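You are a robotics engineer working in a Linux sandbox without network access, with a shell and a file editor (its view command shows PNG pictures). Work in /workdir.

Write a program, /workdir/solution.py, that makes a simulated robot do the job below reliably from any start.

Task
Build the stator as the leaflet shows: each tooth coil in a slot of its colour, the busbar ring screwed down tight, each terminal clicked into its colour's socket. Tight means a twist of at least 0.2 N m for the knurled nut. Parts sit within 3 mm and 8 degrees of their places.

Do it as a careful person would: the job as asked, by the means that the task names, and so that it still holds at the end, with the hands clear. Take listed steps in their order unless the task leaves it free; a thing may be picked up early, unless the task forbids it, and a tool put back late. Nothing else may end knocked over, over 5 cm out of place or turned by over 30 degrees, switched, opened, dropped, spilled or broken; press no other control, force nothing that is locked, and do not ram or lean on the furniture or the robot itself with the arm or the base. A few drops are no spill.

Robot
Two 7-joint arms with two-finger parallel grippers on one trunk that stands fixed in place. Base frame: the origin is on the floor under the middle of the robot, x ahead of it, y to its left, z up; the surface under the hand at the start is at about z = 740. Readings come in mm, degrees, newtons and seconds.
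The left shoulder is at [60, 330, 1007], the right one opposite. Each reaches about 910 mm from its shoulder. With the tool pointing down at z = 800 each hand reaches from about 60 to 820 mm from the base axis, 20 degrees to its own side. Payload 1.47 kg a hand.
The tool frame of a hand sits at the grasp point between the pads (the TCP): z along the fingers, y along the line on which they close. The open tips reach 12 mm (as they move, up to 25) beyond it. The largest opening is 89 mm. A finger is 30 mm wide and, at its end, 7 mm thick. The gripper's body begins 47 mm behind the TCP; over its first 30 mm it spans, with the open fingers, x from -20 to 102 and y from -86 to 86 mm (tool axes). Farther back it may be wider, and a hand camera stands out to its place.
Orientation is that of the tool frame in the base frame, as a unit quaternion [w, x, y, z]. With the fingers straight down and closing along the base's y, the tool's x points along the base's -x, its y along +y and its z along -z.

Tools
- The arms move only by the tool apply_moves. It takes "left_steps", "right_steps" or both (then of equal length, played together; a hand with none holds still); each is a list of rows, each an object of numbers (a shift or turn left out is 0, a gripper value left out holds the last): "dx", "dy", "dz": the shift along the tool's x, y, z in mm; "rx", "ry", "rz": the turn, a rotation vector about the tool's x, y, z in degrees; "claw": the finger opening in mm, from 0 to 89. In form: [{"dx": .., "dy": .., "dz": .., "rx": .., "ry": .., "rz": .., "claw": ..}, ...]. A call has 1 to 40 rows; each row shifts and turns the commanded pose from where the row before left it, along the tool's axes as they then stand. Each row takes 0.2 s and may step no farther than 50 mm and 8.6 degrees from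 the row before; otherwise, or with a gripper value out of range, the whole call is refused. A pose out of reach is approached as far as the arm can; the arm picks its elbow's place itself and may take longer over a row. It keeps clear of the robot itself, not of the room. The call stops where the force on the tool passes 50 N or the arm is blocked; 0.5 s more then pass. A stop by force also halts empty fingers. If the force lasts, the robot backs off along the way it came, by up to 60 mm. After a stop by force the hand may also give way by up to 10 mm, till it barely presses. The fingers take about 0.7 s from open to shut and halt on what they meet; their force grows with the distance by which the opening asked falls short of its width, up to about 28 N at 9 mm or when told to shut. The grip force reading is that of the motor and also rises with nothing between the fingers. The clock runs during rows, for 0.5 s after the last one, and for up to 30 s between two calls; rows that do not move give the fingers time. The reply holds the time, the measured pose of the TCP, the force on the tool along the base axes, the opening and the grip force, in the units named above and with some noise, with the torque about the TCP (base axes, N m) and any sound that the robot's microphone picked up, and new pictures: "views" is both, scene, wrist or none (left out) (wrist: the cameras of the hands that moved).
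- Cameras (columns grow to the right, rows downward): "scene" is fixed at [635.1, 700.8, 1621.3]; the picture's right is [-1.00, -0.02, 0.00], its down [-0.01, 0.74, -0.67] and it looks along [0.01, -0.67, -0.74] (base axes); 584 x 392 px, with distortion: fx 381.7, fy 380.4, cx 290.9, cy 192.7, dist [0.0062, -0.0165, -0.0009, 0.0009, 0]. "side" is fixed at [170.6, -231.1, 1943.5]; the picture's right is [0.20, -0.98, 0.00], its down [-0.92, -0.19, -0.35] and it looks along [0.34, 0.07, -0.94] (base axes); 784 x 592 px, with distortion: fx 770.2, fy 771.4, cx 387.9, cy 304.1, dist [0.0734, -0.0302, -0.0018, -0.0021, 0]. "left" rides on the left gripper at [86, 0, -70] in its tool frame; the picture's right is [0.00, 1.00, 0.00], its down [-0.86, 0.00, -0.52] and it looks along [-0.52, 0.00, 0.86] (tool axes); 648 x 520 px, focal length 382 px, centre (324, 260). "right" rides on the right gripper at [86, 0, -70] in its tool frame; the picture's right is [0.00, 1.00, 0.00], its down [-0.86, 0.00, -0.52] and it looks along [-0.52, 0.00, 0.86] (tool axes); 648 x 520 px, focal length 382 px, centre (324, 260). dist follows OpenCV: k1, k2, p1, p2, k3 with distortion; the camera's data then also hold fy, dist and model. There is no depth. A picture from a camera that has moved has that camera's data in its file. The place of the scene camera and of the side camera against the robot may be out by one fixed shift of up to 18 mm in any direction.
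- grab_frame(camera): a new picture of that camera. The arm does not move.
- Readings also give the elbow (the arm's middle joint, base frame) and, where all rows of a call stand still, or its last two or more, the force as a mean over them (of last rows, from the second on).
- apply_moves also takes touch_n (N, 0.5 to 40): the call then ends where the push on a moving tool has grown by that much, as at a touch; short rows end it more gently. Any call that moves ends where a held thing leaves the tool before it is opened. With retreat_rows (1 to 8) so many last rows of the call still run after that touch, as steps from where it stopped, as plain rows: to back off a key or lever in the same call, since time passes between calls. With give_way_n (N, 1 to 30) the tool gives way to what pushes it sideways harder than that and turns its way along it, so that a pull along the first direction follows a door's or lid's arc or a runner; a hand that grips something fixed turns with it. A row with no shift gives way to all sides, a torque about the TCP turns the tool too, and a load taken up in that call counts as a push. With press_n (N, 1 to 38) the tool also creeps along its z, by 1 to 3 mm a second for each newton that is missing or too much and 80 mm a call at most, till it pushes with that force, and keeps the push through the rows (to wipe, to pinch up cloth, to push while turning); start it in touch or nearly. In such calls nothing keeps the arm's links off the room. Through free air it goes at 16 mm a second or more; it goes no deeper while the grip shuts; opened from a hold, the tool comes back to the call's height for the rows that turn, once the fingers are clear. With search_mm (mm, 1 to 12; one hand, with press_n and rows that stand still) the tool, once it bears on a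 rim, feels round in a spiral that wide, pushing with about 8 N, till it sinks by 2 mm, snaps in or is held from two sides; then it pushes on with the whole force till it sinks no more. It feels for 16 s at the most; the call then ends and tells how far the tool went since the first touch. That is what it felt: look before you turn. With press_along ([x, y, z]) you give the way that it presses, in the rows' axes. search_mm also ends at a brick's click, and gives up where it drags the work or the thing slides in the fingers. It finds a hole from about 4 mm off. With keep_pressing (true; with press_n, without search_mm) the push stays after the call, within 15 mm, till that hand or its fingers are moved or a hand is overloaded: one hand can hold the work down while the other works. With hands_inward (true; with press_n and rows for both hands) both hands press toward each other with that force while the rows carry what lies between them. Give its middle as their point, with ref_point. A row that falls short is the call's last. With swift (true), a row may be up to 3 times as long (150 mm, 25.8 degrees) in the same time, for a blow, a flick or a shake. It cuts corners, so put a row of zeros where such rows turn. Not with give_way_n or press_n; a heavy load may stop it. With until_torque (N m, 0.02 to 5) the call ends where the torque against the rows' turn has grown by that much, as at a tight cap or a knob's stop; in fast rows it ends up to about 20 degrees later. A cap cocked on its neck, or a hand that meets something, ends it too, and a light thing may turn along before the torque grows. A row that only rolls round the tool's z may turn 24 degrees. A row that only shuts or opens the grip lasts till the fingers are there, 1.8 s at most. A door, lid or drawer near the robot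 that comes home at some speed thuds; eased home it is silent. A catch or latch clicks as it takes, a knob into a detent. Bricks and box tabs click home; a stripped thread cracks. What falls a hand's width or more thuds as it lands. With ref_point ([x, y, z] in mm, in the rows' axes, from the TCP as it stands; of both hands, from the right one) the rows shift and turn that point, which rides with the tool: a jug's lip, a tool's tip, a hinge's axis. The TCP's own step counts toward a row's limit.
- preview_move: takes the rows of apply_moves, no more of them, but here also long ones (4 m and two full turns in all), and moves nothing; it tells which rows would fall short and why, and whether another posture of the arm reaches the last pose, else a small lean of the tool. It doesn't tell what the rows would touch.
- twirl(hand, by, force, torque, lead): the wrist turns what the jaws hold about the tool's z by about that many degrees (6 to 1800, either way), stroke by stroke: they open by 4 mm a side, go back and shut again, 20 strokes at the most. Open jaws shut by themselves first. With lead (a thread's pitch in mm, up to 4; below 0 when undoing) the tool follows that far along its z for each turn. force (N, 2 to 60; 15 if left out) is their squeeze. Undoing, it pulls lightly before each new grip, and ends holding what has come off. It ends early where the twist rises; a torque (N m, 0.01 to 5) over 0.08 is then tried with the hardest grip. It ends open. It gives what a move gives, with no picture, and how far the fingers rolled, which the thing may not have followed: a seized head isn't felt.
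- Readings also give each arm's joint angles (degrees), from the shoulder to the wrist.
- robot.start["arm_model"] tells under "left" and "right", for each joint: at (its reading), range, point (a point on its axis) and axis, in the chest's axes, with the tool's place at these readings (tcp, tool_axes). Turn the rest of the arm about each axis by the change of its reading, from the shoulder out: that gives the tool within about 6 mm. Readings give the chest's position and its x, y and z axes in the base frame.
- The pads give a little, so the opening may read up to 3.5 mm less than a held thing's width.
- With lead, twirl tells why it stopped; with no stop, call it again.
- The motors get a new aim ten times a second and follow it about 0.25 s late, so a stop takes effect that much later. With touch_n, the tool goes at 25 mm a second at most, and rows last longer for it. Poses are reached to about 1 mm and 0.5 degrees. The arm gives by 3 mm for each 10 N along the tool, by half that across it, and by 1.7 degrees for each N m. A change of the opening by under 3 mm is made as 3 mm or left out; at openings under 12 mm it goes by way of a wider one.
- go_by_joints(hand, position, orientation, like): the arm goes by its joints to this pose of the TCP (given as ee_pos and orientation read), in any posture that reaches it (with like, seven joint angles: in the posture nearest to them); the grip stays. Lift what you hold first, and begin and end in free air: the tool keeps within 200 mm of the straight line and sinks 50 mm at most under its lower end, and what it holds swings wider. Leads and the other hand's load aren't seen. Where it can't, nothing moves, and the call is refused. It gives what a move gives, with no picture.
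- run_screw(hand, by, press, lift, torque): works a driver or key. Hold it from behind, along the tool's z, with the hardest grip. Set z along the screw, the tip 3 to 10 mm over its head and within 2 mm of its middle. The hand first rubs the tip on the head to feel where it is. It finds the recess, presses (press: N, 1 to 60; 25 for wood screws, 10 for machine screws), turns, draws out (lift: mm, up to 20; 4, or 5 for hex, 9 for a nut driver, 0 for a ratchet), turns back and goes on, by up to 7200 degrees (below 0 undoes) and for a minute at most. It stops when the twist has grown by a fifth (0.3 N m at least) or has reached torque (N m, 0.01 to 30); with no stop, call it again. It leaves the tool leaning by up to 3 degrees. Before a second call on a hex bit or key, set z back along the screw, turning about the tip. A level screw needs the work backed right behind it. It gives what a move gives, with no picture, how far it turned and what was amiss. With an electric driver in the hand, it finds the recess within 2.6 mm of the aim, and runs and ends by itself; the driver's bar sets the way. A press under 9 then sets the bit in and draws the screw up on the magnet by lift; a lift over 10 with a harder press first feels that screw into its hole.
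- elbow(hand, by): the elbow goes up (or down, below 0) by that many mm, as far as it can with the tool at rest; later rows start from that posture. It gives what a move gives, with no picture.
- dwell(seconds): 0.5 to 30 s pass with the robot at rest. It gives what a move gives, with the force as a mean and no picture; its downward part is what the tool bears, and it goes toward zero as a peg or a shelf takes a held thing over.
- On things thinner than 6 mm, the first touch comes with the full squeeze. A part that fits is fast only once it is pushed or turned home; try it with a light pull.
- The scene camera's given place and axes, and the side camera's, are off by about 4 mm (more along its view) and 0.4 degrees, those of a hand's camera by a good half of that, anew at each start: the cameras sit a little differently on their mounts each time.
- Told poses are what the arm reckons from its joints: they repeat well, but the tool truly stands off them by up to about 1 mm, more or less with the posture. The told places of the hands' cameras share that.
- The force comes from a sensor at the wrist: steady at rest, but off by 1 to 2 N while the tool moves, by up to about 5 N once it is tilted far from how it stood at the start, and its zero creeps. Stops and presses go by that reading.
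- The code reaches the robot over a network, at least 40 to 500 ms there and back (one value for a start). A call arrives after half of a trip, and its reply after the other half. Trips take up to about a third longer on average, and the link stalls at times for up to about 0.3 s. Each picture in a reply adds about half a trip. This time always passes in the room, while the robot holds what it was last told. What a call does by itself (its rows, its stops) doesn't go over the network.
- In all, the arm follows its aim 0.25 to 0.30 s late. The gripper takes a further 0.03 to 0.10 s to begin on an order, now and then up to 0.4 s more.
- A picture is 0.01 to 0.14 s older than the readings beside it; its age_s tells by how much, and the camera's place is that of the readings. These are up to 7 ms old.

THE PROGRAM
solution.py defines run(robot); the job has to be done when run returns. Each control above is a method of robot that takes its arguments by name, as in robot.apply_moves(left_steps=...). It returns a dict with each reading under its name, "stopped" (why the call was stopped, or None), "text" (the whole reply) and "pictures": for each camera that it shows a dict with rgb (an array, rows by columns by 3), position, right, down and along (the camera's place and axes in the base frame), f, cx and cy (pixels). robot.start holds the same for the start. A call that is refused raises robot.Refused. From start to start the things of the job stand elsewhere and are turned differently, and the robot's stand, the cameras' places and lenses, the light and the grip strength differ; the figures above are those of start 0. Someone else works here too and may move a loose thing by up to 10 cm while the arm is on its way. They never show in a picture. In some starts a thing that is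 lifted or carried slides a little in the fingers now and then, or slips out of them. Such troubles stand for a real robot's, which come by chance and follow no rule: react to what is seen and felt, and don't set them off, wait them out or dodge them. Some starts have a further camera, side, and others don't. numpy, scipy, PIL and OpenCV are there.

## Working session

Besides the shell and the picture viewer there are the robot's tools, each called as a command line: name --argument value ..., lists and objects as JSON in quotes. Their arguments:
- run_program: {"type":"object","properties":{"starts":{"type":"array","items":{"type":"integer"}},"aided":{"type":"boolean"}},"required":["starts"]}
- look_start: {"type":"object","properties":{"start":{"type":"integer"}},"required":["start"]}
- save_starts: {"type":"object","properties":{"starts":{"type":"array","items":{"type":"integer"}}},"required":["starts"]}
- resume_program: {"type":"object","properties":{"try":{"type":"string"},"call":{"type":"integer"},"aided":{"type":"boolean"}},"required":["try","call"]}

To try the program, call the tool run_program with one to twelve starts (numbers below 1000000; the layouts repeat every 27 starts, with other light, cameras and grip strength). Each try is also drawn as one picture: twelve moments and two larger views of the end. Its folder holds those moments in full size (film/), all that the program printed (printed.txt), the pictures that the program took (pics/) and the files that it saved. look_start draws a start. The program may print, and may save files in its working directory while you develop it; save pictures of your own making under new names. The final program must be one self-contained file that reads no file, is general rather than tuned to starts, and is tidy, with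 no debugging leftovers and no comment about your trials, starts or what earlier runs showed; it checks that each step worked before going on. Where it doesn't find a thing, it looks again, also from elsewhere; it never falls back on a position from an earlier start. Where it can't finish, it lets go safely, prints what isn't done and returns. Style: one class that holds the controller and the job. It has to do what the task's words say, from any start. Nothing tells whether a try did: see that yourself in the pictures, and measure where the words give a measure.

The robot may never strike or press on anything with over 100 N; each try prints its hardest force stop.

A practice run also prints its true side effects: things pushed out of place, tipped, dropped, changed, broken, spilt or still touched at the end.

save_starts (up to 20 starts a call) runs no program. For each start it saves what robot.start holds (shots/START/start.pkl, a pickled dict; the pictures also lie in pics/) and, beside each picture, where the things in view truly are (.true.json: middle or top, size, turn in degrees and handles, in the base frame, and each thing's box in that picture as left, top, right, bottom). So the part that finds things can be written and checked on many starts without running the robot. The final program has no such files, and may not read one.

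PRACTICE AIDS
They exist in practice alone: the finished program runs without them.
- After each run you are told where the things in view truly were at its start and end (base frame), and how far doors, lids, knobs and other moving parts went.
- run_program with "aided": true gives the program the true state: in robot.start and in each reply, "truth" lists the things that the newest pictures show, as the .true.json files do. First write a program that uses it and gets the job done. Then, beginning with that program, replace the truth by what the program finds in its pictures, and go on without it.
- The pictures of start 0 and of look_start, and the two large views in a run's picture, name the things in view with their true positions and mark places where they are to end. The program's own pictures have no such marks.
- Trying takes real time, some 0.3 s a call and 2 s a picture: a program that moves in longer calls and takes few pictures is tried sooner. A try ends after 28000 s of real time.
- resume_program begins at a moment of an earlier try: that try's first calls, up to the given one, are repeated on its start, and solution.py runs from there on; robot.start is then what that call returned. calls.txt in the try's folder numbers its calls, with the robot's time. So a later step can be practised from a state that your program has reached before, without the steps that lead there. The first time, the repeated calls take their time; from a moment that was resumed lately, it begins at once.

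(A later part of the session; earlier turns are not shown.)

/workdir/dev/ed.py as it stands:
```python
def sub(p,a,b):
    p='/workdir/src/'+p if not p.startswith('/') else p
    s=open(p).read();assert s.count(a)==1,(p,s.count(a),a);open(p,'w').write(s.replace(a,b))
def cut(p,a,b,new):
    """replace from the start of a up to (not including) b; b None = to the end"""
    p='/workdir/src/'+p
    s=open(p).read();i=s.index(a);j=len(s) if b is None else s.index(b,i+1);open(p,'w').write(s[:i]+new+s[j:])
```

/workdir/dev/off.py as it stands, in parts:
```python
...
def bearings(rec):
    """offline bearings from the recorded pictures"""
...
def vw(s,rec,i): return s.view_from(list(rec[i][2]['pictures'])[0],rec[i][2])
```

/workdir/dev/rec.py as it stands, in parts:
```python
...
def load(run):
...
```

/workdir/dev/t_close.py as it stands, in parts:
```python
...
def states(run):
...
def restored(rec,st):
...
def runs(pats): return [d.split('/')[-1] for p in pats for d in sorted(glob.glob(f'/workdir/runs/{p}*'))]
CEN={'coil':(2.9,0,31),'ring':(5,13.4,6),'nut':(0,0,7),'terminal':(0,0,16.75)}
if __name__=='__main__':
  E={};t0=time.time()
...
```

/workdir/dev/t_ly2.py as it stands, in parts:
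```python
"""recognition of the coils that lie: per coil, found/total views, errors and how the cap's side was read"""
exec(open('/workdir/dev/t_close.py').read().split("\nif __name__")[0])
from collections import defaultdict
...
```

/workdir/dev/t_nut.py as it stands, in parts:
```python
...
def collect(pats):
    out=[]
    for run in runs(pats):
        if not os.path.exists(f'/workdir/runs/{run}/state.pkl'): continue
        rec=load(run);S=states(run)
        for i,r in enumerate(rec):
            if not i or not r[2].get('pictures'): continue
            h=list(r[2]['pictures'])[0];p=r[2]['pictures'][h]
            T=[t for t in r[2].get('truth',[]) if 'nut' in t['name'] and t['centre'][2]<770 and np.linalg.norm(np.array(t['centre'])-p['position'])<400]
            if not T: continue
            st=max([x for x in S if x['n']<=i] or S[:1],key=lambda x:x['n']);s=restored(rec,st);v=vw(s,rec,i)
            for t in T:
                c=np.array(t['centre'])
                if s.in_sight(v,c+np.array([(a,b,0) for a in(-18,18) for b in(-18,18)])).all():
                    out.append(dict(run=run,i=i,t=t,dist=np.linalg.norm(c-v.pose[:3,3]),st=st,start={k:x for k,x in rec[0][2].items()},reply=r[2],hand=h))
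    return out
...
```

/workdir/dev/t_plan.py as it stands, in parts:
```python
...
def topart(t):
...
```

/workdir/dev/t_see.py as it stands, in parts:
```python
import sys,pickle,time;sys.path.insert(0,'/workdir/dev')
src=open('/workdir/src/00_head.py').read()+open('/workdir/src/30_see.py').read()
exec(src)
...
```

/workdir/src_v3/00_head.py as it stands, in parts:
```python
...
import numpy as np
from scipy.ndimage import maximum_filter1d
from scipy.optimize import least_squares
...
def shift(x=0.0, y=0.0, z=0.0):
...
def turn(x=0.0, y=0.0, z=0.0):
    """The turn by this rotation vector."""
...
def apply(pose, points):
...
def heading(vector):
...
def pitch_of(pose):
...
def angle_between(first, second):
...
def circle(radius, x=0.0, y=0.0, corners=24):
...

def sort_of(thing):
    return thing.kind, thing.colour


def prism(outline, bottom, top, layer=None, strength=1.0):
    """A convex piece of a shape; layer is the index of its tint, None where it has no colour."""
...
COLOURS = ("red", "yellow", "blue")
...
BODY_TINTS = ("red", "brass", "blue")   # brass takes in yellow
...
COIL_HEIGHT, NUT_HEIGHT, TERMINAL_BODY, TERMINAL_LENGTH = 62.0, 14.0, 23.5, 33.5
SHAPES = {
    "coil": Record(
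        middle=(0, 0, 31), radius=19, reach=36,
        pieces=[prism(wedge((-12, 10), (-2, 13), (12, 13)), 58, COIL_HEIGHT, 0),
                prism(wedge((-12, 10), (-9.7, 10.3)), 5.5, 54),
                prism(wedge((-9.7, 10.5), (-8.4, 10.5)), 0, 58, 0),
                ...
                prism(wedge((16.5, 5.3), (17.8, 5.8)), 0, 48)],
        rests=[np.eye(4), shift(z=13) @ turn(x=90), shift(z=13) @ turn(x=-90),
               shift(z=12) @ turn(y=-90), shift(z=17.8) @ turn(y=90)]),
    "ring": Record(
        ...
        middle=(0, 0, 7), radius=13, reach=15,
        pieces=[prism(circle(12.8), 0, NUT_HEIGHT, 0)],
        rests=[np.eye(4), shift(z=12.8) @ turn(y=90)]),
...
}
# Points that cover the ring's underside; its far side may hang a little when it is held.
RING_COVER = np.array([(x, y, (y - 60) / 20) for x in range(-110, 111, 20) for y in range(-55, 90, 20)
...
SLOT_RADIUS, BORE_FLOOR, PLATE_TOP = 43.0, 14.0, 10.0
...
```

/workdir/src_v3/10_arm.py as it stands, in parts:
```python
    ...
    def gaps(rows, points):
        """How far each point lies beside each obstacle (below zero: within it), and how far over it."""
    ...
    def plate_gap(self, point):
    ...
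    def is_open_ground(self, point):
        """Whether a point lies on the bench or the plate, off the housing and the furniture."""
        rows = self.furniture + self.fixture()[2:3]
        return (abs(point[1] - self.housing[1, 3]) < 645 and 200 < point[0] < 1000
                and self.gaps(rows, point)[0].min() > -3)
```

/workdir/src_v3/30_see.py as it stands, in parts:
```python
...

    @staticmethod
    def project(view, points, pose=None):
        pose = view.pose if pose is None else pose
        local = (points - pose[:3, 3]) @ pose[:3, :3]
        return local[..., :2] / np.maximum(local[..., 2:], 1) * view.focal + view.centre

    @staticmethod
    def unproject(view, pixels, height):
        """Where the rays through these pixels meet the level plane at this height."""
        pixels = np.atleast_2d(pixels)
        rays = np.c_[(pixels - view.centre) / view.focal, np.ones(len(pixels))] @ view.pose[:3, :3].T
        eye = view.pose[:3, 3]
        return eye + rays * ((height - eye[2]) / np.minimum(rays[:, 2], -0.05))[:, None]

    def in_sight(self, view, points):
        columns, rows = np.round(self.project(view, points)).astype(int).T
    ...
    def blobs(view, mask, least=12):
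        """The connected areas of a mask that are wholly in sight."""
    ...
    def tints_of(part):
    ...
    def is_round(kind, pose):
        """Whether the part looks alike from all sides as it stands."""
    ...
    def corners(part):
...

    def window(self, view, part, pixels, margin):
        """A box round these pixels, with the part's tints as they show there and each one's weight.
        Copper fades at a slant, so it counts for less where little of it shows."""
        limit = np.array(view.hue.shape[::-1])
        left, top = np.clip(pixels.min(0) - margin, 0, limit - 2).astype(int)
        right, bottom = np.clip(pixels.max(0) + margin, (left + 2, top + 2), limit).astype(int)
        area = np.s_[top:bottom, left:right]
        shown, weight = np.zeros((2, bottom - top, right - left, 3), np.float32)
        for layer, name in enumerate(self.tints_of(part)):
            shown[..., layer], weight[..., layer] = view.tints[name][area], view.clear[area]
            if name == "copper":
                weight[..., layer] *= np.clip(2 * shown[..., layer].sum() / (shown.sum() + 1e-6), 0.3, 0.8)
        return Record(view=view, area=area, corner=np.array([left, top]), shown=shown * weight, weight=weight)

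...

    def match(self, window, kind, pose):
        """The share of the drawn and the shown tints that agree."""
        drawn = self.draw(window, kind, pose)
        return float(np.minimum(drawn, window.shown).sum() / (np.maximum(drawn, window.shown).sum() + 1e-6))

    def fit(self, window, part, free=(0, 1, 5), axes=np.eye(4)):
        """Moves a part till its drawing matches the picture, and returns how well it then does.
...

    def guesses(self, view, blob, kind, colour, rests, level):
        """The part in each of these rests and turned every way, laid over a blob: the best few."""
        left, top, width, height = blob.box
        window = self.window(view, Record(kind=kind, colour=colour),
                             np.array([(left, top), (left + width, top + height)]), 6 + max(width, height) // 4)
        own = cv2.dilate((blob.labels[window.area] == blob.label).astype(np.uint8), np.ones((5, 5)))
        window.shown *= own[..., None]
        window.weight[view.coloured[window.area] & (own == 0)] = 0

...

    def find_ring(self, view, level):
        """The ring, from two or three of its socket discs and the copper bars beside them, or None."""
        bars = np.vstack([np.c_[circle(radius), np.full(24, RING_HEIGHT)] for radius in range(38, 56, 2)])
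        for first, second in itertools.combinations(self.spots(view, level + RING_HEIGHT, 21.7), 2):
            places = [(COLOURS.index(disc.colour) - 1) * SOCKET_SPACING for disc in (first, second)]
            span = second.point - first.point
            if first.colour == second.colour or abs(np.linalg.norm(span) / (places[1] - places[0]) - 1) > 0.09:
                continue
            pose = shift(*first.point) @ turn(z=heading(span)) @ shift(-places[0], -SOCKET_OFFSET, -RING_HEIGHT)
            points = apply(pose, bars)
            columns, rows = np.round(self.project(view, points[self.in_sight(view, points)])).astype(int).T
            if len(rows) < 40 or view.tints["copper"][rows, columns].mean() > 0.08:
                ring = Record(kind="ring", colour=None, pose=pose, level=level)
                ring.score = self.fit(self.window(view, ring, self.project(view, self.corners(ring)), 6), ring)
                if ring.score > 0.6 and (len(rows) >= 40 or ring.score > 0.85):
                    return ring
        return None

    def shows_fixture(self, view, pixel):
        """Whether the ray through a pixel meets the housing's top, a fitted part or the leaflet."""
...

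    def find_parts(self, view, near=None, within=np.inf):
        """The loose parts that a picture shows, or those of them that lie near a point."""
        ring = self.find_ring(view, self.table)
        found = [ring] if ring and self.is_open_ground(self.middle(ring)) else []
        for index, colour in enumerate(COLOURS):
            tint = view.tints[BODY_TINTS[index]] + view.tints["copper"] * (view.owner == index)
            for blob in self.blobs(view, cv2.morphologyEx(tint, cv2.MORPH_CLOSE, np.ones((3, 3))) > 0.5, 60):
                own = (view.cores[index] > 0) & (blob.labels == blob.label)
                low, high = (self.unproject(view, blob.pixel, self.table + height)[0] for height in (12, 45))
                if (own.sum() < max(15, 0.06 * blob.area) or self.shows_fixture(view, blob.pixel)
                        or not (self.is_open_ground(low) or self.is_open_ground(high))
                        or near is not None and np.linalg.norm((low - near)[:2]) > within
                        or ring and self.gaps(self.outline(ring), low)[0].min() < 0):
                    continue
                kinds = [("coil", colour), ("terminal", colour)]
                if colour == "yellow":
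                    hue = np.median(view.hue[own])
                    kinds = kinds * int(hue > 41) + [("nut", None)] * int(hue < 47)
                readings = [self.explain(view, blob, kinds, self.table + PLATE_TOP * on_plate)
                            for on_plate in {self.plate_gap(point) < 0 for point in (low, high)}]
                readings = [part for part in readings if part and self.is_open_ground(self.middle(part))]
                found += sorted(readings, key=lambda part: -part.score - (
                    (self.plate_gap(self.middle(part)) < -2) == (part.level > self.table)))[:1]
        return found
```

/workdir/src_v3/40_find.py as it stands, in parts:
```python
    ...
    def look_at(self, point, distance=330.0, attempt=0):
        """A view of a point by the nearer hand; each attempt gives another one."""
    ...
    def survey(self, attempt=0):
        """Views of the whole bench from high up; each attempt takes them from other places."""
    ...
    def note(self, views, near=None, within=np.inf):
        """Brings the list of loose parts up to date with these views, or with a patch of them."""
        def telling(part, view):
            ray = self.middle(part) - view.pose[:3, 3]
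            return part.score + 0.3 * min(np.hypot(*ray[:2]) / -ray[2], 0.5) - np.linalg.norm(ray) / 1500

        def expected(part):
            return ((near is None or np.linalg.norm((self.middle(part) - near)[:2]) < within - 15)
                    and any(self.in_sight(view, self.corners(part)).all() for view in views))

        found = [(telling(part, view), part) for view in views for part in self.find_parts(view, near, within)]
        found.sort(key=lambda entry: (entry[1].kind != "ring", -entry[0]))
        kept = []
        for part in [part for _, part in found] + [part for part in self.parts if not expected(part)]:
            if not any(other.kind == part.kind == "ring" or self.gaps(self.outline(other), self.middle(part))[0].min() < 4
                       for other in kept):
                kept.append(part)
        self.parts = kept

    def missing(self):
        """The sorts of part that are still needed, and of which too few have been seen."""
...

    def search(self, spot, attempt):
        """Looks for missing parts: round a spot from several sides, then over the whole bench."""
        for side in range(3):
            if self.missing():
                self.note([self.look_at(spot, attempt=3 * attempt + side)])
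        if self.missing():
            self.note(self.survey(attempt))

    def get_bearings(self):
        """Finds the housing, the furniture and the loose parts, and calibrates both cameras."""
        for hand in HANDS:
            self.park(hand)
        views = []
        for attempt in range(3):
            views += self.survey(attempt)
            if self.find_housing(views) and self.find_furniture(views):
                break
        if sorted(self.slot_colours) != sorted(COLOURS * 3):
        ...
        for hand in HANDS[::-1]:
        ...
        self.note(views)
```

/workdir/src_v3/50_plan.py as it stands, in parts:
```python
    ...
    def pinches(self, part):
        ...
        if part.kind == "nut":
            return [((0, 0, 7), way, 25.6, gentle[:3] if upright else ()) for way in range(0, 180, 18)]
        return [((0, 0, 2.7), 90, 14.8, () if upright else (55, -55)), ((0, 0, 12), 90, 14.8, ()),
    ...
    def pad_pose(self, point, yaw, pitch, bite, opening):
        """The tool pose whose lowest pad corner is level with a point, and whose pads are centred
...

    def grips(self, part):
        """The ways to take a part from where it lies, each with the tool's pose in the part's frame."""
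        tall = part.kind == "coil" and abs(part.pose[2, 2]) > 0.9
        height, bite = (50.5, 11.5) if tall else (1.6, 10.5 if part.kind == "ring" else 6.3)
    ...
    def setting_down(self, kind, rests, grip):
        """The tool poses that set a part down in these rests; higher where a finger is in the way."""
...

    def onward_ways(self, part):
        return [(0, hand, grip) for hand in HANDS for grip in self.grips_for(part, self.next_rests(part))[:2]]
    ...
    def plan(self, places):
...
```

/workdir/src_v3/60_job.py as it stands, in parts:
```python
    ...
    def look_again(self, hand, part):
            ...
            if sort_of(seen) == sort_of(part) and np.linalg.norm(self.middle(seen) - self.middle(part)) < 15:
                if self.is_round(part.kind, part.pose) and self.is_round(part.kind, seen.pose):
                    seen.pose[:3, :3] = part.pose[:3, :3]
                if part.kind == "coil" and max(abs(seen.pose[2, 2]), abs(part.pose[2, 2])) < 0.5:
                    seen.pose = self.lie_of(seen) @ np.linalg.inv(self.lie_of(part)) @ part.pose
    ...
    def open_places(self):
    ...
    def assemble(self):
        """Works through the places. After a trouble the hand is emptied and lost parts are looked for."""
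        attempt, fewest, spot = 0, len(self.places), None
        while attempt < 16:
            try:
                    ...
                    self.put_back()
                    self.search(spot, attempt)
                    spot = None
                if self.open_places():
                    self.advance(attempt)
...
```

View /tmp/m.png

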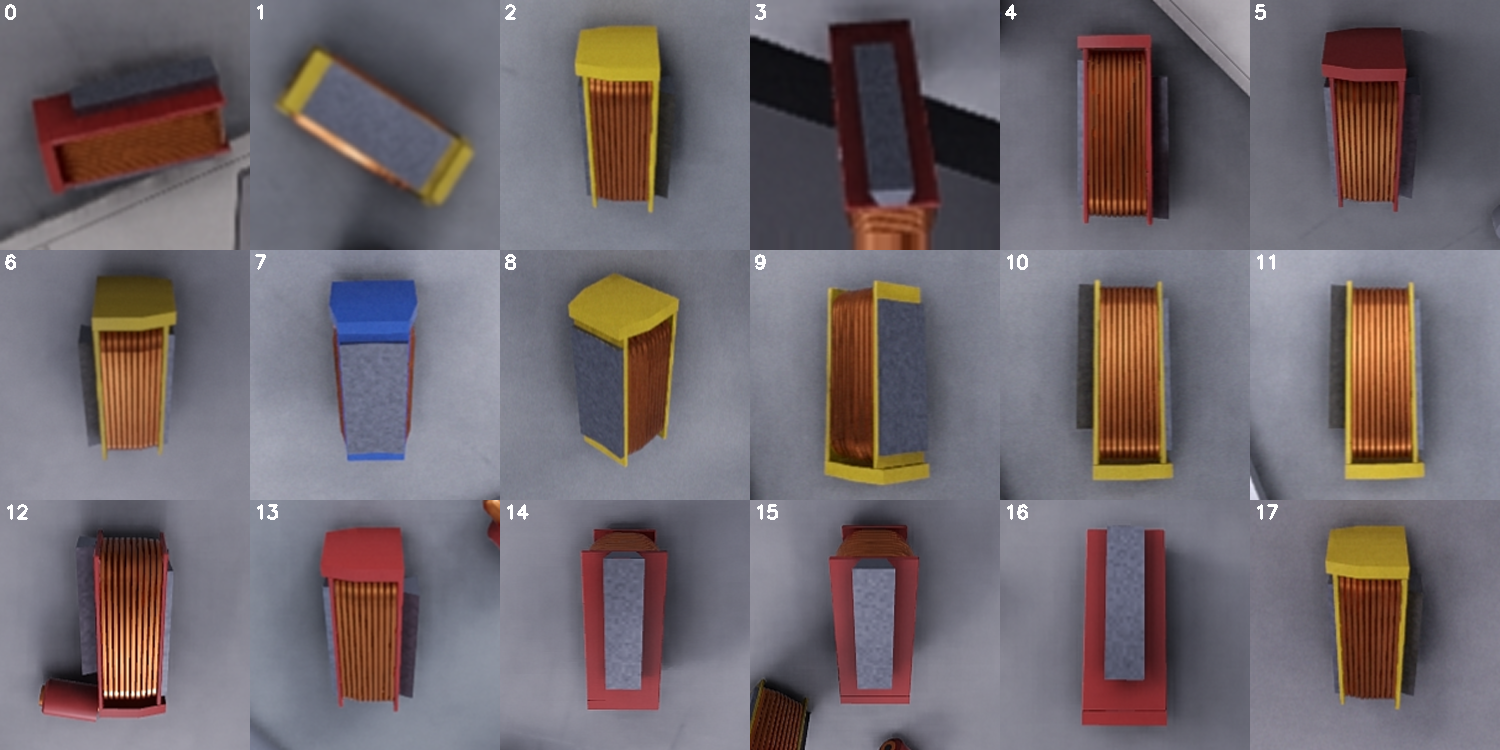

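```bash
cd /workdir; cat > /tmp/e1.py <<'E'
import sys;sys.path.insert(0,'/workdir/dev')
from ed import *
sub('00_head.py',"""        rests=[np.eye(4), shift(z=13) @ turn(x=90), shift(z=13) @ turn(x=-90),
               shift(z=12) @ turn(y=-90), shift(z=17.8) @ turn(y=90)]),""",
"""        rests=[np.eye(4), shift(z=13) @ turn(x=90), shift(z=13) @ turn(x=-90), shift(z=12) @ turn(y=-90),
               *(shift(z=17.6) @ turn(y=90) @ turn(z=roll) for roll in (0, 39, -39)),
               shift(z=COIL_HEIGHT) @ turn(x=180)]),""")
sub('00_head.py',"""        pieces=[prism(circle(12.8), 0, NUT_HEIGHT, 0)],""","""        pieces=[prism(circle(8), 0, 4, 0), prism(circle(12.8), 4, NUT_HEIGHT, 0)],""")
sub('00_head.py',"import maximum_filter1d","import map_coordinates, maximum_filter1d")
sub('00_head.py',"""def sort_of(thing):""",'''def grown(mask):
    return cv2.dilate(mask.astype(np.uint8), np.ones((5, 5))) > 0


def sort_of(thing):''')
cut('30_see.py',"    def window(self","    def match(self",'''    def silhouette(self, view, points):
        outline = cv2.convexHull(self.project(view, points).astype(np.int32))
        return cv2.fillConvexPoly(np.zeros(view.hue.shape, np.uint8), outline, 1) > 0

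    def window(self, view, part, pixels, margin, own=None):
        """A box round these pixels, with the part's tints as they show there and each one's weight.
        Copper fades at a slant, so it counts for less where little of it shows. With a mask of the
        part's own area, what is coloured outside it has no weight."""
        limit = np.array(view.hue.shape[::-1])
        left, top = np.clip(pixels.min(0) - margin, 0, limit - 2).astype(int)
        right, bottom = np.clip(pixels.max(0) + margin, (left + 2, top + 2), limit).astype(int)
        area = np.s_[top:bottom, left:right]
        own = True if own is None else own[area]
        shown, weight = np.zeros((2, bottom - top, right - left, 3), np.float32)
        for layer, name in enumerate(self.tints_of(part)):
            shown[..., layer] = view.tints[name][area] * own
            weight[..., layer] = view.clear[area] & (own | ~view.coloured[area])
            if name == "copper":
                weight[..., layer] *= np.clip(2 * shown[..., layer].sum() / (shown.sum() + 1e-6), 0.3, 0.8)
        return Record(view=view, corner=np.array([left, top]), shown=shown * weight, weight=weight)

    def paint(self, window, kind, pose, fine):
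        """The inks of a part at this pose in a window, with this many dots to a pixel's side."""
        eye = apply(np.linalg.inv(pose), window.view.pose[:3, 3])

        def far_first(first, second):
            for axis in (2, 0):
                if first.high[axis] <= second.low[axis]:
                    return -1 if eye[axis] > second.low[axis] else 1
                if second.high[axis] <= first.low[axis]:
                    return 1 if eye[axis] > first.low[axis] else -1
            return 0

        height, width, _ = window.shown.shape
        canvas = np.zeros((round(height * fine), round(width * fine), 3), np.uint8)
        for piece in sorted(SHAPES[kind].pieces, key=cmp_to_key(far_first)):
            pixels = (self.project(window.view, apply(pose, piece.corners)) - window.corner + 0.5) * fine - 0.5
            outline = cv2.convexHull(np.round(np.clip(pixels, -9999, 9999) * 16).astype(np.int32))
            cv2.fillConvexPoly(canvas, outline, piece.ink, cv2.LINE_8, 4)
        return canvas

    def draw(self, window, kind, pose):
        """The tints that a part at this pose would show in a window."""
        return resized(self.paint(window, kind, pose, 3), window.shown.shape) * window.weight / 255

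''')
sub('00_head.py',"""def sort_of(thing):""",'''def resized(image, shape):
    return cv2.resize(image, (shape[1], shape[0]), interpolation=cv2.INTER_AREA)


def sort_of(thing):''')
cut('30_see.py',"    def guesses(self","    def find_ring(self",'''    def guesses(self, view, mask, sort, rests, level):
        """A sort of part in each of these rests and turned every way, slid over a mask: the best few."""
        shape, pixel = SHAPES[sort.kind], np.argwhere(mask).mean(0)[::-1]
        reach = shape.reach * view.focal / np.linalg.norm(self.unproject(view, pixel, level + 15) - view.pose[:3, 3])
        window = self.window(view, sort, pixel[None], 1.8 * reach + 4, grown(mask))
        scale = min(1, 20 / reach)
        size, slide = np.round(np.array(window.shown.shape[:2]) * scale).astype(int), int(0.9 * reach * scale)
        shown, weight = (np.pad(resized(layers, size), [(slide, slide)] * 2 + [(0, 0)])
                         for layers in (window.shown, window.weight))
        found = []
        for rest in rests:
            middle = apply(rest, shape.middle)
            point = self.unproject(view, pixel, level + middle[2])[0]
            for yaw in [0] if self.is_round(sort.kind, rest) else range(0, 360, 20):
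                pose = shift(*point) @ turn(z=yaw) @ shift(*-middle) @ rest
                inks = resized(self.paint(window, sort.kind, pose, 2 * scale), size).astype(np.float32) / 255
                hit, drawn = (cv2.matchTemplate(layers, inks, cv2.TM_CCORR) for layers in (shown, weight))
                scores = hit / (np.maximum(drawn, 0.6 * drawn.max()) + shown.sum() - hit + 1e-6)
                _, score, _, offset = cv2.minMaxLoc(scores)
                moved = self.unproject(view, pixel + (np.array(offset) - slide) / scale, point[2])[0]
                found.append(Record(**vars(sort), pose=shift(*moved - point) @ pose, level=level, score=score))
        distinct = []
        for guess in sorted(found, key=lambda guess: -guess.score):
            if len(distinct) < 5 and all(angle_between(guess.pose, other.pose) > 35 for other in distinct):
                distinct.append(guess)
        return distinct

    def refine(self, view, mask, part):
        """Fits a guessed part to a mask and to whatever else of the part's tints it covers."""
        tinted = sum(view.tints[name] for name in self.tints_of(part)) > 0.5
        own = grown(mask | tinted & self.silhouette(view, self.corners(part)))
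        pixels = np.vstack([np.argwhere(mask)[:, ::-1], self.project(view, self.corners(part))])
        window = self.window(view, part, pixels, 6 + np.ptp(pixels, axis=0).max() / 10, own)
        part.score = self.fit(window, part, (0, 1) if self.is_round(part.kind, part.pose) else (0, 1, 5))

    def explain(self, view, mask, sorts, level):
        """The part that a mask shows at this level, or None. Unusual rests are tried where the usual fail."""
        best = None
        for rests, handicap in ((slice(0, 1), 0.0), (slice(1, None), 0.04)):
            guesses = [guess for sort in sorts
                       for guess in self.guesses(view, mask, sort, SHAPES[sort.kind].rests[rests], level)]
            least = max(0.22, 0.75 * max(guess.score for guess in guesses), best.score - 0.3 if best else 0)
            for guess in filter(lambda guess: guess.score > least, guesses):
                self.refine(view, mask, guess)
                guess.score -= handicap
                if guess.score > (best.score if best else 0.3):
                    best = guess
            if best and best.score > 0.8:
                break
        if best and best.kind == "nut" and self.is_round("nut", best.pose):
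            best.pose = shift(*self.hole_offset(view, best)) @ best.pose
            if self.shows_collar(view, best):
                best.pose = best.pose @ OVERTURNED_NUT
        return best

    def hole_offset(self, view, nut):
        """From the middle of a level nut's face to the dark hole that the picture shows in it."""
        face = apply(nut.pose, np.c_[circle(6.5), np.full(24, NUT_HEIGHT)])
        rows, columns = np.nonzero(self.silhouette(view, face) & view.clear)
        level = view.rgb[rows, columns, 0]
        darkness = np.clip(2 - 3 * level / np.percentile(level, 70), 0, 1) if len(level) else level
        if darkness.sum() < 5:
            return np.zeros(3)
        pixel = darkness @ np.c_[columns, rows] / darkness.sum()
        return self.unproject(view, pixel, face[:, 2].mean())[0] - face.mean(0)

    def shows_collar(self, view, nut):
        """Whether a level nut lies on its head: its top then has the collar's edge, else it is smooth."""
        rounds = [np.c_[circle(radius), np.full(24, NUT_HEIGHT)] for radius in np.arange(6.5, 9.6, 0.25)]
        columns, rows = np.moveaxis(self.project(view, apply(nut.pose, rounds)), 2, 0)
        levels = map_coordinates(view.rgb.mean(2), [rows, columns], order=1)
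        return np.percentile(np.ptp(levels, axis=0), 75) > 0.12 * np.median(levels)

''')
sub('00_head.py',"# Points that cover the ring's","OVERTURNED_NUT = shift(z=NUT_HEIGHT) @ turn(x=180)\n# Points that cover the ring's")
cut('30_see.py',"    def find_parts(self",None,'''    def identify(self, view, mask, colour):
        """The loose part of this body colour that a mask shows, on the table or on the plate; or None."""
        own = mask & (view.cores[COLOURS.index(colour)] > 0)
        if own.sum() < max(15, 0.06 * mask.sum()):
            return None
        sorts = [Record(kind=kind, colour=colour) for kind in ("coil", "terminal")]
        if colour == "yellow":
            hue = np.median(view.hue[own])
            sorts = sorts * int(hue > 41) + [Record(kind="nut", colour=None)] * int(hue < 47)
        pixel = np.argwhere(mask).mean(0)[::-1]
        levels = {self.plate_gap(self.unproject(view, pixel, self.table + height)[0]) < 0 for height in (12, 45)}
        readings = [self.explain(view, mask, sorts, self.table + PLATE_TOP * on_plate) for on_plate in levels]
        return max((part for part in readings if part and self.is_open_ground(self.middle(part))), default=None,
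                   key=lambda part: part.score + ((self.plate_gap(self.middle(part)) < -2) == (part.level > self.table)))

    def parts_in(self, view, mask, colour):
        """The parts that a mask shows: one, or two that touch in the picture."""
        whole = self.identify(view, mask, colour)
        if whole and whole.score < 0.72:
            left = mask & ~grown(self.silhouette(view, self.corners(whole)))
            piece = max(self.blobs(view, left, max(60, 0.08 * mask.sum())), key=lambda blob: blob.area, default=None)
            second = piece and self.identify(view, piece.labels == piece.label, colour)
            first = second and self.identify(view, mask & ~grown(self.silhouette(view, self.corners(second))), colour)
            if first and min(first.score, second.score) > max(0.55, whole.score) and not self.overlap(first, second):
                return [first, second]
        return [whole] if whole and whole.score > 0.45 else []

    def overlap(self, part, other):
        return self.gaps(self.outline(part), self.middle(other))[0].min() < 2

    def find_parts(self, view, near=None, within=np.inf):
        """The loose parts that a picture shows, or those of them that lie near a point."""
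        ring = self.find_ring(view, self.table)
        found = [ring] if ring and self.is_open_ground(self.middle(ring)) else []
        for index, colour in enumerate(COLOURS):
            tint = view.tints[BODY_TINTS[index]] + view.tints["copper"] * (view.owner == index)
            for blob in self.blobs(view, cv2.morphologyEx(tint, cv2.MORPH_CLOSE, np.ones((3, 3))) > 0.5, 60):
                low, high = (self.unproject(view, blob.pixel, self.table + height)[0] for height in (12, 45))
                if not (self.shows_fixture(view, blob.pixel)
                        or not (self.is_open_ground(low) or self.is_open_ground(high))
                        or near is not None and np.linalg.norm((low - near)[:2]) > within
                        or ring and self.gaps(self.outline(ring), low)[0].min() < 0):
                    found += self.parts_in(view, blob.labels == blob.label, colour)
        return found
''')
E
python3 /tmp/e1.py; sed -i 's/and 200 < point\[0\] < 1000/and 170 < point[0] < 1000/' src/10_arm.py; (time python3 dev/t_ly2.py) 2>&1 | cut -c1-200
```

```text
0 red 165 76/-105 72/-105 74/-105 72/-105 75/-105 74/-104 76/-104 79/-105 75/-106
1 yel 45 58/-158 59/-158 59/-158 56/-158 51/-158 61/-158 49/-159 62/-158 68/-157
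2 yel 19 81/109 82/109 76/110
3 red 30 - 71/D 71/D 70/D 71/D 67/D 67/D 66/D 66/D
4 red -46 79/44 77/44 77/44 74/44 73/44 77/44 74/44
5 red -46 81/44
6 yel 44 84/-46 83/-46 76/-46 81/-46
7 blu -55 78/139 77/139 66/138 66/139 58/139 57/139 -+t48 - 67/140
8 yel 70 79/160 81/160 61/160 75/160 74/160 73/160 68/159 73/160
9 yel 70 81/160 76/160
10 yel 63 83/153 77/153
11 yel 64 82/154 81/154 81/154 81/154 77/153 76/154 79/154 -
12 red 31 73/121+t81 83/121+t88 83/121+t88 82/121+t88 80/121+t84 80/121+t84 - 60/120 73/121+t77
13 red 61 83/151
14 red 13 81/-165 85/-165 84/-165
15 red -15 80/165 80/165 81/165 81/165 84/165
16 red 45 87/-135
17 yel 4 83/95 83/95
92 134

real	2m14.845s
user	2m12.442s
sys	0m0.699s
```

```bash
cd /workdir; cat > dev/t_bear.py <<'E'
"""first survey: what is missed, what is a phantom, errors"""
exec(open('/workdir/dev/t_close.py').read().split("\nif __name__")[0])
for run in runs(sys.argv[1:]):
    rec=load(run);t0=time.time();s=bearings(rec);T={}
    for r in rec[:s.used+1]:
        for t in r[2].get('truth',[]):
            if topart(t): T[(t['name'],tuple(np.round(np.array(t['centre'])/20)))]=t
    T=list(T.values());o=[];used=set();err=[]
    for p in s.parts:
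        c=apply(p.pose,CEN[p.kind]);C=[(np.linalg.norm(c-t['centre']),i) for i,t in enumerate(T) if sort_of(topart(t))==sort_of(p)]
        d,i=min(C,default=(99,0))
        if d>10 or (p.pose[2,2]<0.9 and p.kind!='terminal') or (p.kind=='terminal' and abs(p.pose[2,2])>0.5): o.append(f'BAD {sort_of(p)} {c.round()} d{d:.0f} z{p.pose[2,2]:.1f} s{p.score:.2f}')
        else:
            err.append(d)
            if p.kind in('coil','terminal'):
                q=topart(T[i]);a=angle_between(p.pose,q.pose)
                if p.kind=='terminal': a=(a+45)%90-45
                if abs(a)>15:o.append(f'YAW {sort_of(p)} {a:.0f} s{p.score:.2f}')
    print(run,len(s.parts),dict(s.missing()),'err',round(max(err),1),'minscore',round(min(p.score for p in s.parts),2),'t',round(time.time()-t0),'; '.join(o))
E
(python3 dev/t_bear.py 020 021 > /tmp/b.txt 2>&1 &) ; python3 dev/t_close.py 020 021 | cut -c1-200; cat /tmp/b.txt | cut -c1-250
```

```text
coil 160 mean [ 0.16 -0.05  0.11  0.88] sd [0.63 0.59 0.49 0.03] min 0.78
terminal 70 mean [0.2  0.03 0.08 0.94] sd [0.57 0.56 0.33 0.02] min 0.88
ring 23 mean [-0.15 -0.47 -0.01  0.87] sd [0.69 0.6  0.31 0.03] min 0.75
nut 31 mean [ 0.25 -0.06  0.    0.97] sd [0.53 0.54 0.   0.01] min 0.94
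coil_lying 25 mean [-0.15  0.17  0.    0.81] sd [0.42 0.4  0.   0.03] min 0.73
151
```

```bash
cd /workdir; sleep 200; cat /tmp/b.txt | cut -c1-250
```

```text
020_start58 15 {} err 2.1 minscore 0.72 t 13 
020_start61 15 {} err 3.3 minscore 0.71 t 16 
020_start62 15 {} err 4.0 minscore 0.69 t 14 
020_start71 15 {} err 3.0 minscore 0.76 t 14 YAW ('coil', 'yellow') 91 s0.88
020_start72 15 {} err 3.4 minscore 0.78 t 9 YAW ('coil', 'blue') 90 s0.84
020_start73 15 {} err 3.1 minscore 0.68 t 14 
020_start74 15 {} err 2.3 minscore 0.74 t 14 YAW ('coil', 'red') 89 s0.89
020_start75 15 {} err 2.3 minscore 0.76 t 12 
020_start77 15 {} err 2.0 minscore 0.75 t 11 
020_start78 16 {} err 1.6 minscore 0.66 t 14 BAD ('coil', 'blue') [ 749. -231.  755.] d58 z0.0 s0.77
020_start79 15 {} err 3.3 minscore 0.71 t 12 
020_start80 15 {} err 1.6 minscore 0.78 t 11 
021_start10 15 {} err 3.3 minscore 0.79 t 11 
021_start11 15 {} err 2.6 minscore 0.79 t 10 
021_start14 16 {} err 2.7 minscore 0.76 t 11 BAD ('coil', 'yellow') [ 717. -243.  755.] d62 z0.0 s0.76
021_start9 15 {} err 1.8 minscore 0.78 t 10 
```

```bash
cd /workdir; cat > dev/t_show.py <<'E'
"""RUN x y: every reading near a point in the first survey, drawn"""
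exec(open('/workdir/dev/t_close.py').read().split("\nif __name__")[0])
def tile(s,v,p,c):
    r=int(60*382/np.linalg.norm(c-v.pose[:3,3]));u=s.project(v,c);im=cv2.resize(cv2.getRectSubPix(np.clip(v.rgb[...,::-1],0,255).astype(np.uint8),(2*r,2*r),tuple(map(float,u))),(240,240),interpolation=cv2.INTER_CUBIC)
    for q in p:
        for pc in SHAPES[q.kind].pieces[:1]+SHAPES[q.kind].pieces[-1:]:
            cv2.polylines(im,[cv2.convexHull(((s.project(v,apply(q.pose,pc.corners))-u)*120/r+120).astype(np.int32))],True,(0,255,0),1)
    cv2.putText(im,' '.join(f'{q.kind[0]}{q.score:.2f} z{q.pose[2,2]:.0f} {heading(q.pose[:3,0]):.0f}' for q in p),(2,14),0,0.5,(255,255,255),1);return im
def show(ims,n=6):
    while len(ims)%n: ims.append(np.zeros_like(ims[0]))
    cv2.imwrite('/tmp/m.png',np.vstack([np.hstack(ims[i:i+n]) for i in range(0,len(ims),n)]))
if __name__=='__main__':
  ims=[];a=sys.argv[1:]
  for run,x,y in zip(a[::3],a[1::3],a[2::3]):
    rec=load(run);s=restored(rec,states(run)[0]);c=np.array([float(x),float(y),760]);P=[i for i,r in enumerate(rec) if i and r[2].get('pictures')][:8]
    for i in P:
        v=vw(s,rec,i)
        if s.in_sight(v,c[None]).all(): ims.append(tile(s,v,s.find_parts(v,c,90),c))
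  show(ims)
E
python3 dev/t_show.py 020_start78 749 -200 021_start14 716 -210
```

```text
(no output)
```

View /tmp/m.png

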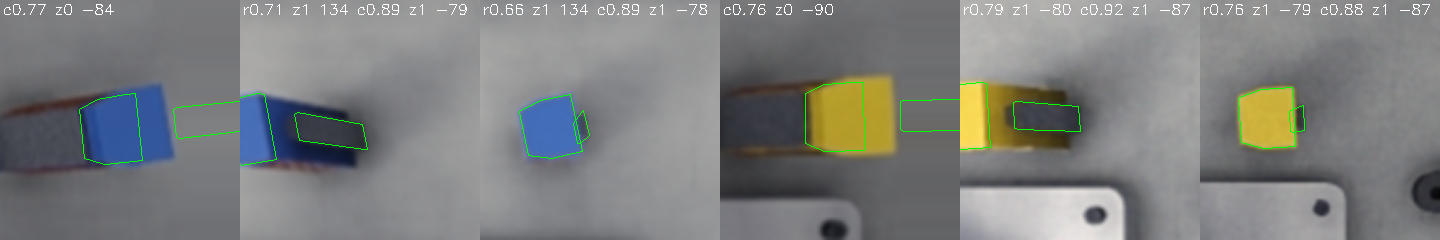

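```bash
cd /workdir; python3 - <<'E'
import sys;sys.path.insert(0,'/workdir/dev')
from ed import *
sub('30_see.py',"""                guess.score -= handicap
""","""                guess.score -= handicap + 0.5 * (1 - self.in_sight(view, self.corners(guess)).mean())
""")
sub('/workdir/dev/t_bear.py',"f'YAW {sort_of(p)} {a:.0f}","f'YAW {sort_of(p)} {c.round()} {a:.0f}")
E
python3 dev/t_bear.py 020_start71 020_start72 020_start74 020_start78 021_start14 | cut -c1-200
```

```text
020_start71 15 {} err 3.0 minscore 0.76 t 10 YAW ('coil', 'yellow') [718. 389. 772.] 91 s0.88
020_start72 15 {} err 3.4 minscore 0.78 t 8 YAW ('coil', 'blue') [416. 202. 771.] 90 s0.84
020_start74 15 {} err 2.3 minscore 0.74 t 13 YAW ('coil', 'red') [ 741. -122.  771.] 89 s0.89
020_start78 16 {} err 1.6 minscore 0.57 t 14 BAD ('coil', 'blue') [ 749. -231.  755.] d58 z0.0 s0.57
021_start14 16 {} err 2.7 minscore 0.51 t 12 BAD ('coil', 'yellow') [ 717. -243.  755.] d62 z0.0 s0.51
```

```bash
cd /workdir; python3 dev/t_show.py 020_start71 718 389 020_start72 416 202 020_start74 741 -122
```

```text
(no output)
```

View /tmp/m.png

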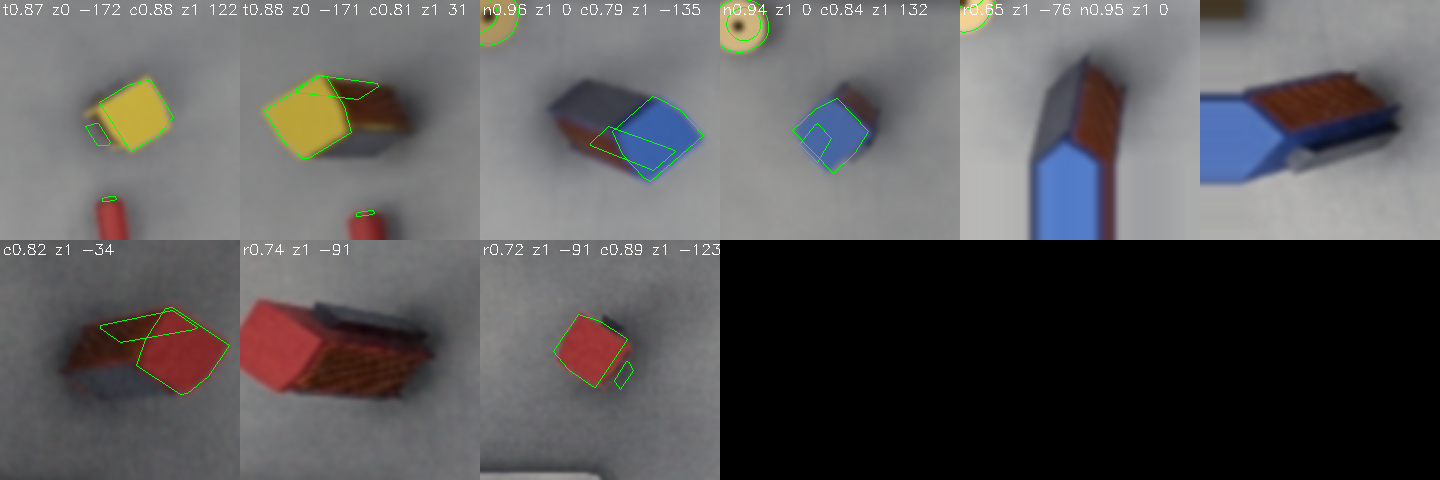

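```bash
cd /workdir; cat > /tmp/e2.py <<'E'
import sys;sys.path.insert(0,'/workdir/dev')
from ed import *
sub('30_see.py',"handicap + 0.5 * (1 - self.in_sight(view, self.corners(guess)).mean())","handicap + (~self.in_sight(view, self.corners(guess))).mean()")
sub('40_find.py',"part.score + 0.3 * min(","part.score + 0.6 * min(")
sub('40_find.py',"""            if not any(other.kind == part.kind == "ring" or self.gaps(self.outline(other), self.middle(part))[0].min() < 4
                       for other in kept):
""","""            if not any(other.kind == part.kind == "ring" or self.overlap(other, part) for other in kept):
""")
sub('30_see.py',"self.middle(other))[0].min() < 2","self.middle(other))[0].min() < 3")
sub('50_plan.py',"gentle[:3] if upright else ()) for way in range(0, 180, 18)]","gentle[:3]) for way in range(0, 180, 18)]")
sub('50_plan.py','''    def grips(self, part):
        """The ways to take a part from where it lies, each with the tool's pose in the part's frame."""
''','''    def turning_grips(self, nut):
        """Grips by a corner of the pads, with which a nut goes from its head onto its rim, or from
        there upright; the fingers clear the table before and after the quarter turn."""
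        overturned = nut.pose[2, 2] < -0.9
        poses = ([OVERTURNED_NUT @ turn(z=yaw) for yaw in range(0, 360, 30)] if overturned
                 else [turn(z=heading(-nut.pose[2]))])
        return [Record(pose=pose @ self.pad_pose((-2, 0, 1.6), 0, 64, 0, 25.6), width=25.6, opening=38.6,
                       fits=False, cost=0) for pose in poses]

    def grips(self, part):
        """The ways to take a part from where it lies, each with the tool's pose in the part's frame."""
        if part.kind == "nut" and part.pose[2, 2] < 0.9:
            return self.turning_grips(part)
''')
cut('50_plan.py','''    @staticmethod
    def next_rests''','    def onward_ways','''    @staticmethod
    def next_rests(part):
        """The rests in which to set a part down next. What is on its head is laid on a side first."""
        rests = SHAPES[part.kind].rests
        if part.pose[2, 2] > -0.9:
            return rests[:1]
        return rests[1:3] if part.kind == "coil" else [rests[1] @ turn(z=spin) for spin in range(0, 360, 30)]

    def grips_for(self, part, rests):
        """Those grips on a part with which it can be set down in one of these rests, the best first."""
        return sorted((grip for grip in self.grips(part) if any(
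            pose[2, 2] < -0.4 and abs(pose[2, 1]) < 0.1 for pose in np.array(rests) @ grip.pose)),
            key=lambda grip: grip.cost)

''')
sub('60_job.py','''                if self.is_round(part.kind, part.pose) and self.is_round(part.kind, seen.pose):
                    seen.pose[:3, :3] = part.pose[:3, :3]
''','''                if part.kind in ("nut", "terminal"):
                    seen.pose = seen.pose @ turn(z=heading(part.pose[:3, 0] @ seen.pose[:3, :3]))
''')
E
python3 /tmp/e2.py; cat dev/t_plan2.py | head -50
```

```text
exec(open('/workdir/dev/t_plan.py').read().split("if __name__")[0])
import json
def world(st):
    s=mk(st);T=layout(st)
    hx={}
    f=f'/workdir/runs/010_start{st}/views.pkl'
    V=pickle.load(open(f,'rb'));views=[s.view_from(v['h'],reply(v)) for v in V]
    s.find_housing(views),s.find_furniture(views)
    s.housing=shift(*(s.housing[:2,3]/10).round()*10,740);s.parts=[p for p in map(topart,T) if p];s.list_places();return s
if __name__=='__main__':
  for st in map(int,sys.argv[1:]):
    s=world(st);o=[];t0=time.time()
    nv=[len(s.viewpoints(h,apply(s.housing,(0,0,62)),245,[(-150,-12),(-80,12),(0,35),(0,0),(80,12),(150,-12),(50,35),(-50,35),(0,55)])) for h in HANDS]
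    while todo:=s.open_places():
        pl=s.plan([p for p in todo if sort_of(p)==sort_of(todo[0])])
        if pl is None: o.append('FAIL'+todo[0].kind);todo[0].filled=True;continue
        pl.place=getattr(pl,'place',None)
        if hasattr(pl,'slide'): pl.rest=shift(*pl.slide)@pl.part.pose;pl.cost=99
        pit=round(pitch_of(pl.part.pose@pl.grip.pose))
        o.append(f"{'*' if pl.place is None else ''}{pl.part.kind[0]}{pl.hand[0].upper()}{pit}/{pl.cost:.1f}")
        if pl.place is None: pl.part.pose=pl.rest
        else: pl.place.filled=True;s.parts=[p for p in s.parts if p is not pl.part]
        if len(o)>34: break
    print(st,nv,' '.join(o),round(time.time()-t0,1))
```

```bash
cd /workdir; cat > /tmp/e3.py <<'E'
import sys;sys.path.insert(0,'/workdir/dev')
from ed import *
sub('50_plan.py',"pose[2, 2] < -0.4 and","pose[2, 2] < -0.42 and")
cut('40_find.py','    def search(self','    def get_bearings','''    def search(self, spot, attempt, lost):
        """Looks for parts that are missing beyond those lost before: round a spot from several
        sides, then over the whole bench."""
        for side in range(3):
            if self.missing() - lost:
                self.note([self.look_at(spot, attempt=3 * attempt + side)])
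        if self.missing() - lost:
            self.note(self.survey(attempt))

''')
sub('60_job.py',"""        attempt, fewest, spot = 0, len(self.places), None
        while attempt < 16:""","""        attempt, fewest, spot, lost = 0, len(self.places), None, Counter()
        while attempt < 24:""")
sub('60_job.py',"""                    self.search(spot, attempt)
                    spot = None
""","""                    self.search(spot, attempt, lost)
                spot, lost = None, self.missing()
""")
E
python3 /tmp/e3.py; python3 - <<'E'
exec(open('/workdir/dev/t_close.py').read().split("\nif __name__")[0])
rec=load('021_start14');st=[x for x in states('021_start14') if x['n']==279][0];s=restored(rec,st)
s.parts=[p for p in s.parts if p.kind!='nut'];s.note([vw(s,rec,280)]);s.failures=[]
for k in range(4):
    t0=time.time();todo=s.open_places();p=s.plan([x for x in todo if sort_of(x)==sort_of(todo[0])])
    g=p.part.pose@p.grip.pose
    print(p.action.__name__,p.hand,p.part.pose[2,2].round(1),g[:3,3].round(),round(pitch_of(g)),round(p.cost,1),round(time.time()-t0,1))
    if not hasattr(p,'rest'): break
    d=s.setting_down('nut',p.rest[None],p.grip)[0];print('   ',d[:3,3].round(),round(pitch_of(d)),'raised',(d-p.rest@p.grip.pose)[2,3].round(1));p.part.pose=p.rest
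E
dev/mk.sh resume 021_start14 279
```

```text
move_part left -1.0 [777. 194. 768.] 10 4.6 0.8
    [612. 151. 768.] 10 raised 0.0
move_part right -1.0 [597. 150. 766.] 64 1.0 0.1
    [464. 159. 770.] -26 raised 0.0
move_part right 0.0 [496. 141. 770.] -26 1.3 0.6
    [510. 159. 766.] 64 raised 0.0
fit_part right 1.0 [525. 150. 766.] 0 0.3 0.1
1625 solution.py
```

resume_program --try "021_start14" --call 279 --aided true

```text
start 14: the program ran to its end; ended at 1260 s after 185 calls; force stops 0; side effects: none; picture: runs/022_start14/film.png
truly, at the start (base frame, mm): red tooth coil middle [706.0, -36.0, 771.0], turned 155.0 degrees; yellow tooth coil middle [715.0, -184.0, 771.0], turned -87.0 degrees; blue tooth coil middle [584.0, 388.0, 771.0], turned -60.0 degrees; red tooth coil middle [407.0, -351.0, 771.0], turned -69.0 degrees; yellow tooth coil middle [491.0, 180.0, 771.0], turned 53.0 degrees; blue tooth coil middle [549.0, 212.0, 771.0], turned 176.0 degrees; red tooth coil middle [771.0, 41.0, 771.0], turned -133.0 degrees; yellow tooth coil middle [719.0, 296.0, 771.0], turned 144.0 degrees; blue tooth coil middle [545.0, -435.0, 771.0], turned 13.0 degrees; busbar ring middle [709.0, -361.0, 746.0], turned -79.0 degrees; knurled nut middle [850.0, 163.0, 747.0], turned 66.0 degrees; knurled nut middle [622.0, 164.0, 747.0], turned -165.0 degrees; red terminal middle [656.0, 236.0, 747.0], turned -107.0 degrees; yellow terminal middle [546.0, 80.0, 747.0], turned 105.0 degrees; blue terminal middle [420.0, 301.0, 747.0], turned -142.0 degrees
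truly, at the end (base frame, mm): red tooth coil middle [556.0, -60.0, 785.0], turned 118.0 degrees; yellow tooth coil middle [588.0, -146.0, 785.0], turned -78.0 degrees; blue tooth coil middle [537.0, -116.0, 785.0], turned -160.0 degrees; red tooth coil middle [557.0, -140.0, 785.0], turned -120.0 degrees; yellow tooth coil middle [537.0, -84.0, 785.0], turned 159.0 degrees; blue tooth coil middle [616.0, -130.0, 785.0], turned -40.0 degrees; red tooth coil middle [627.0, -100.0, 785.0], turned 0.0 degrees; yellow tooth coil middle [616.0, -70.0, 785.0], turned 40.0 degrees; blue tooth coil middle [588.0, -54.0, 785.0], turned 81.0 degrees; busbar ring middle [594.0, -105.0, 822.0], turned -90.0 degrees; knurled nut middle [580.0, -200.0, 835.0], turned -63.0 degrees; knurled nut middle [580.0, -10.0, 835.0], turned 154.0 degrees; red terminal middle [653.0, -68.0, 835.0], turned 89.0 degrees; yellow terminal middle [653.0, -100.0, 835.0], turned 112.0 degrees; blue terminal middle [653.0, -132.0, 835.0], turned -166.0 degrees
open 0
calls 185 t 1259 cpu 16 troubles 9
```

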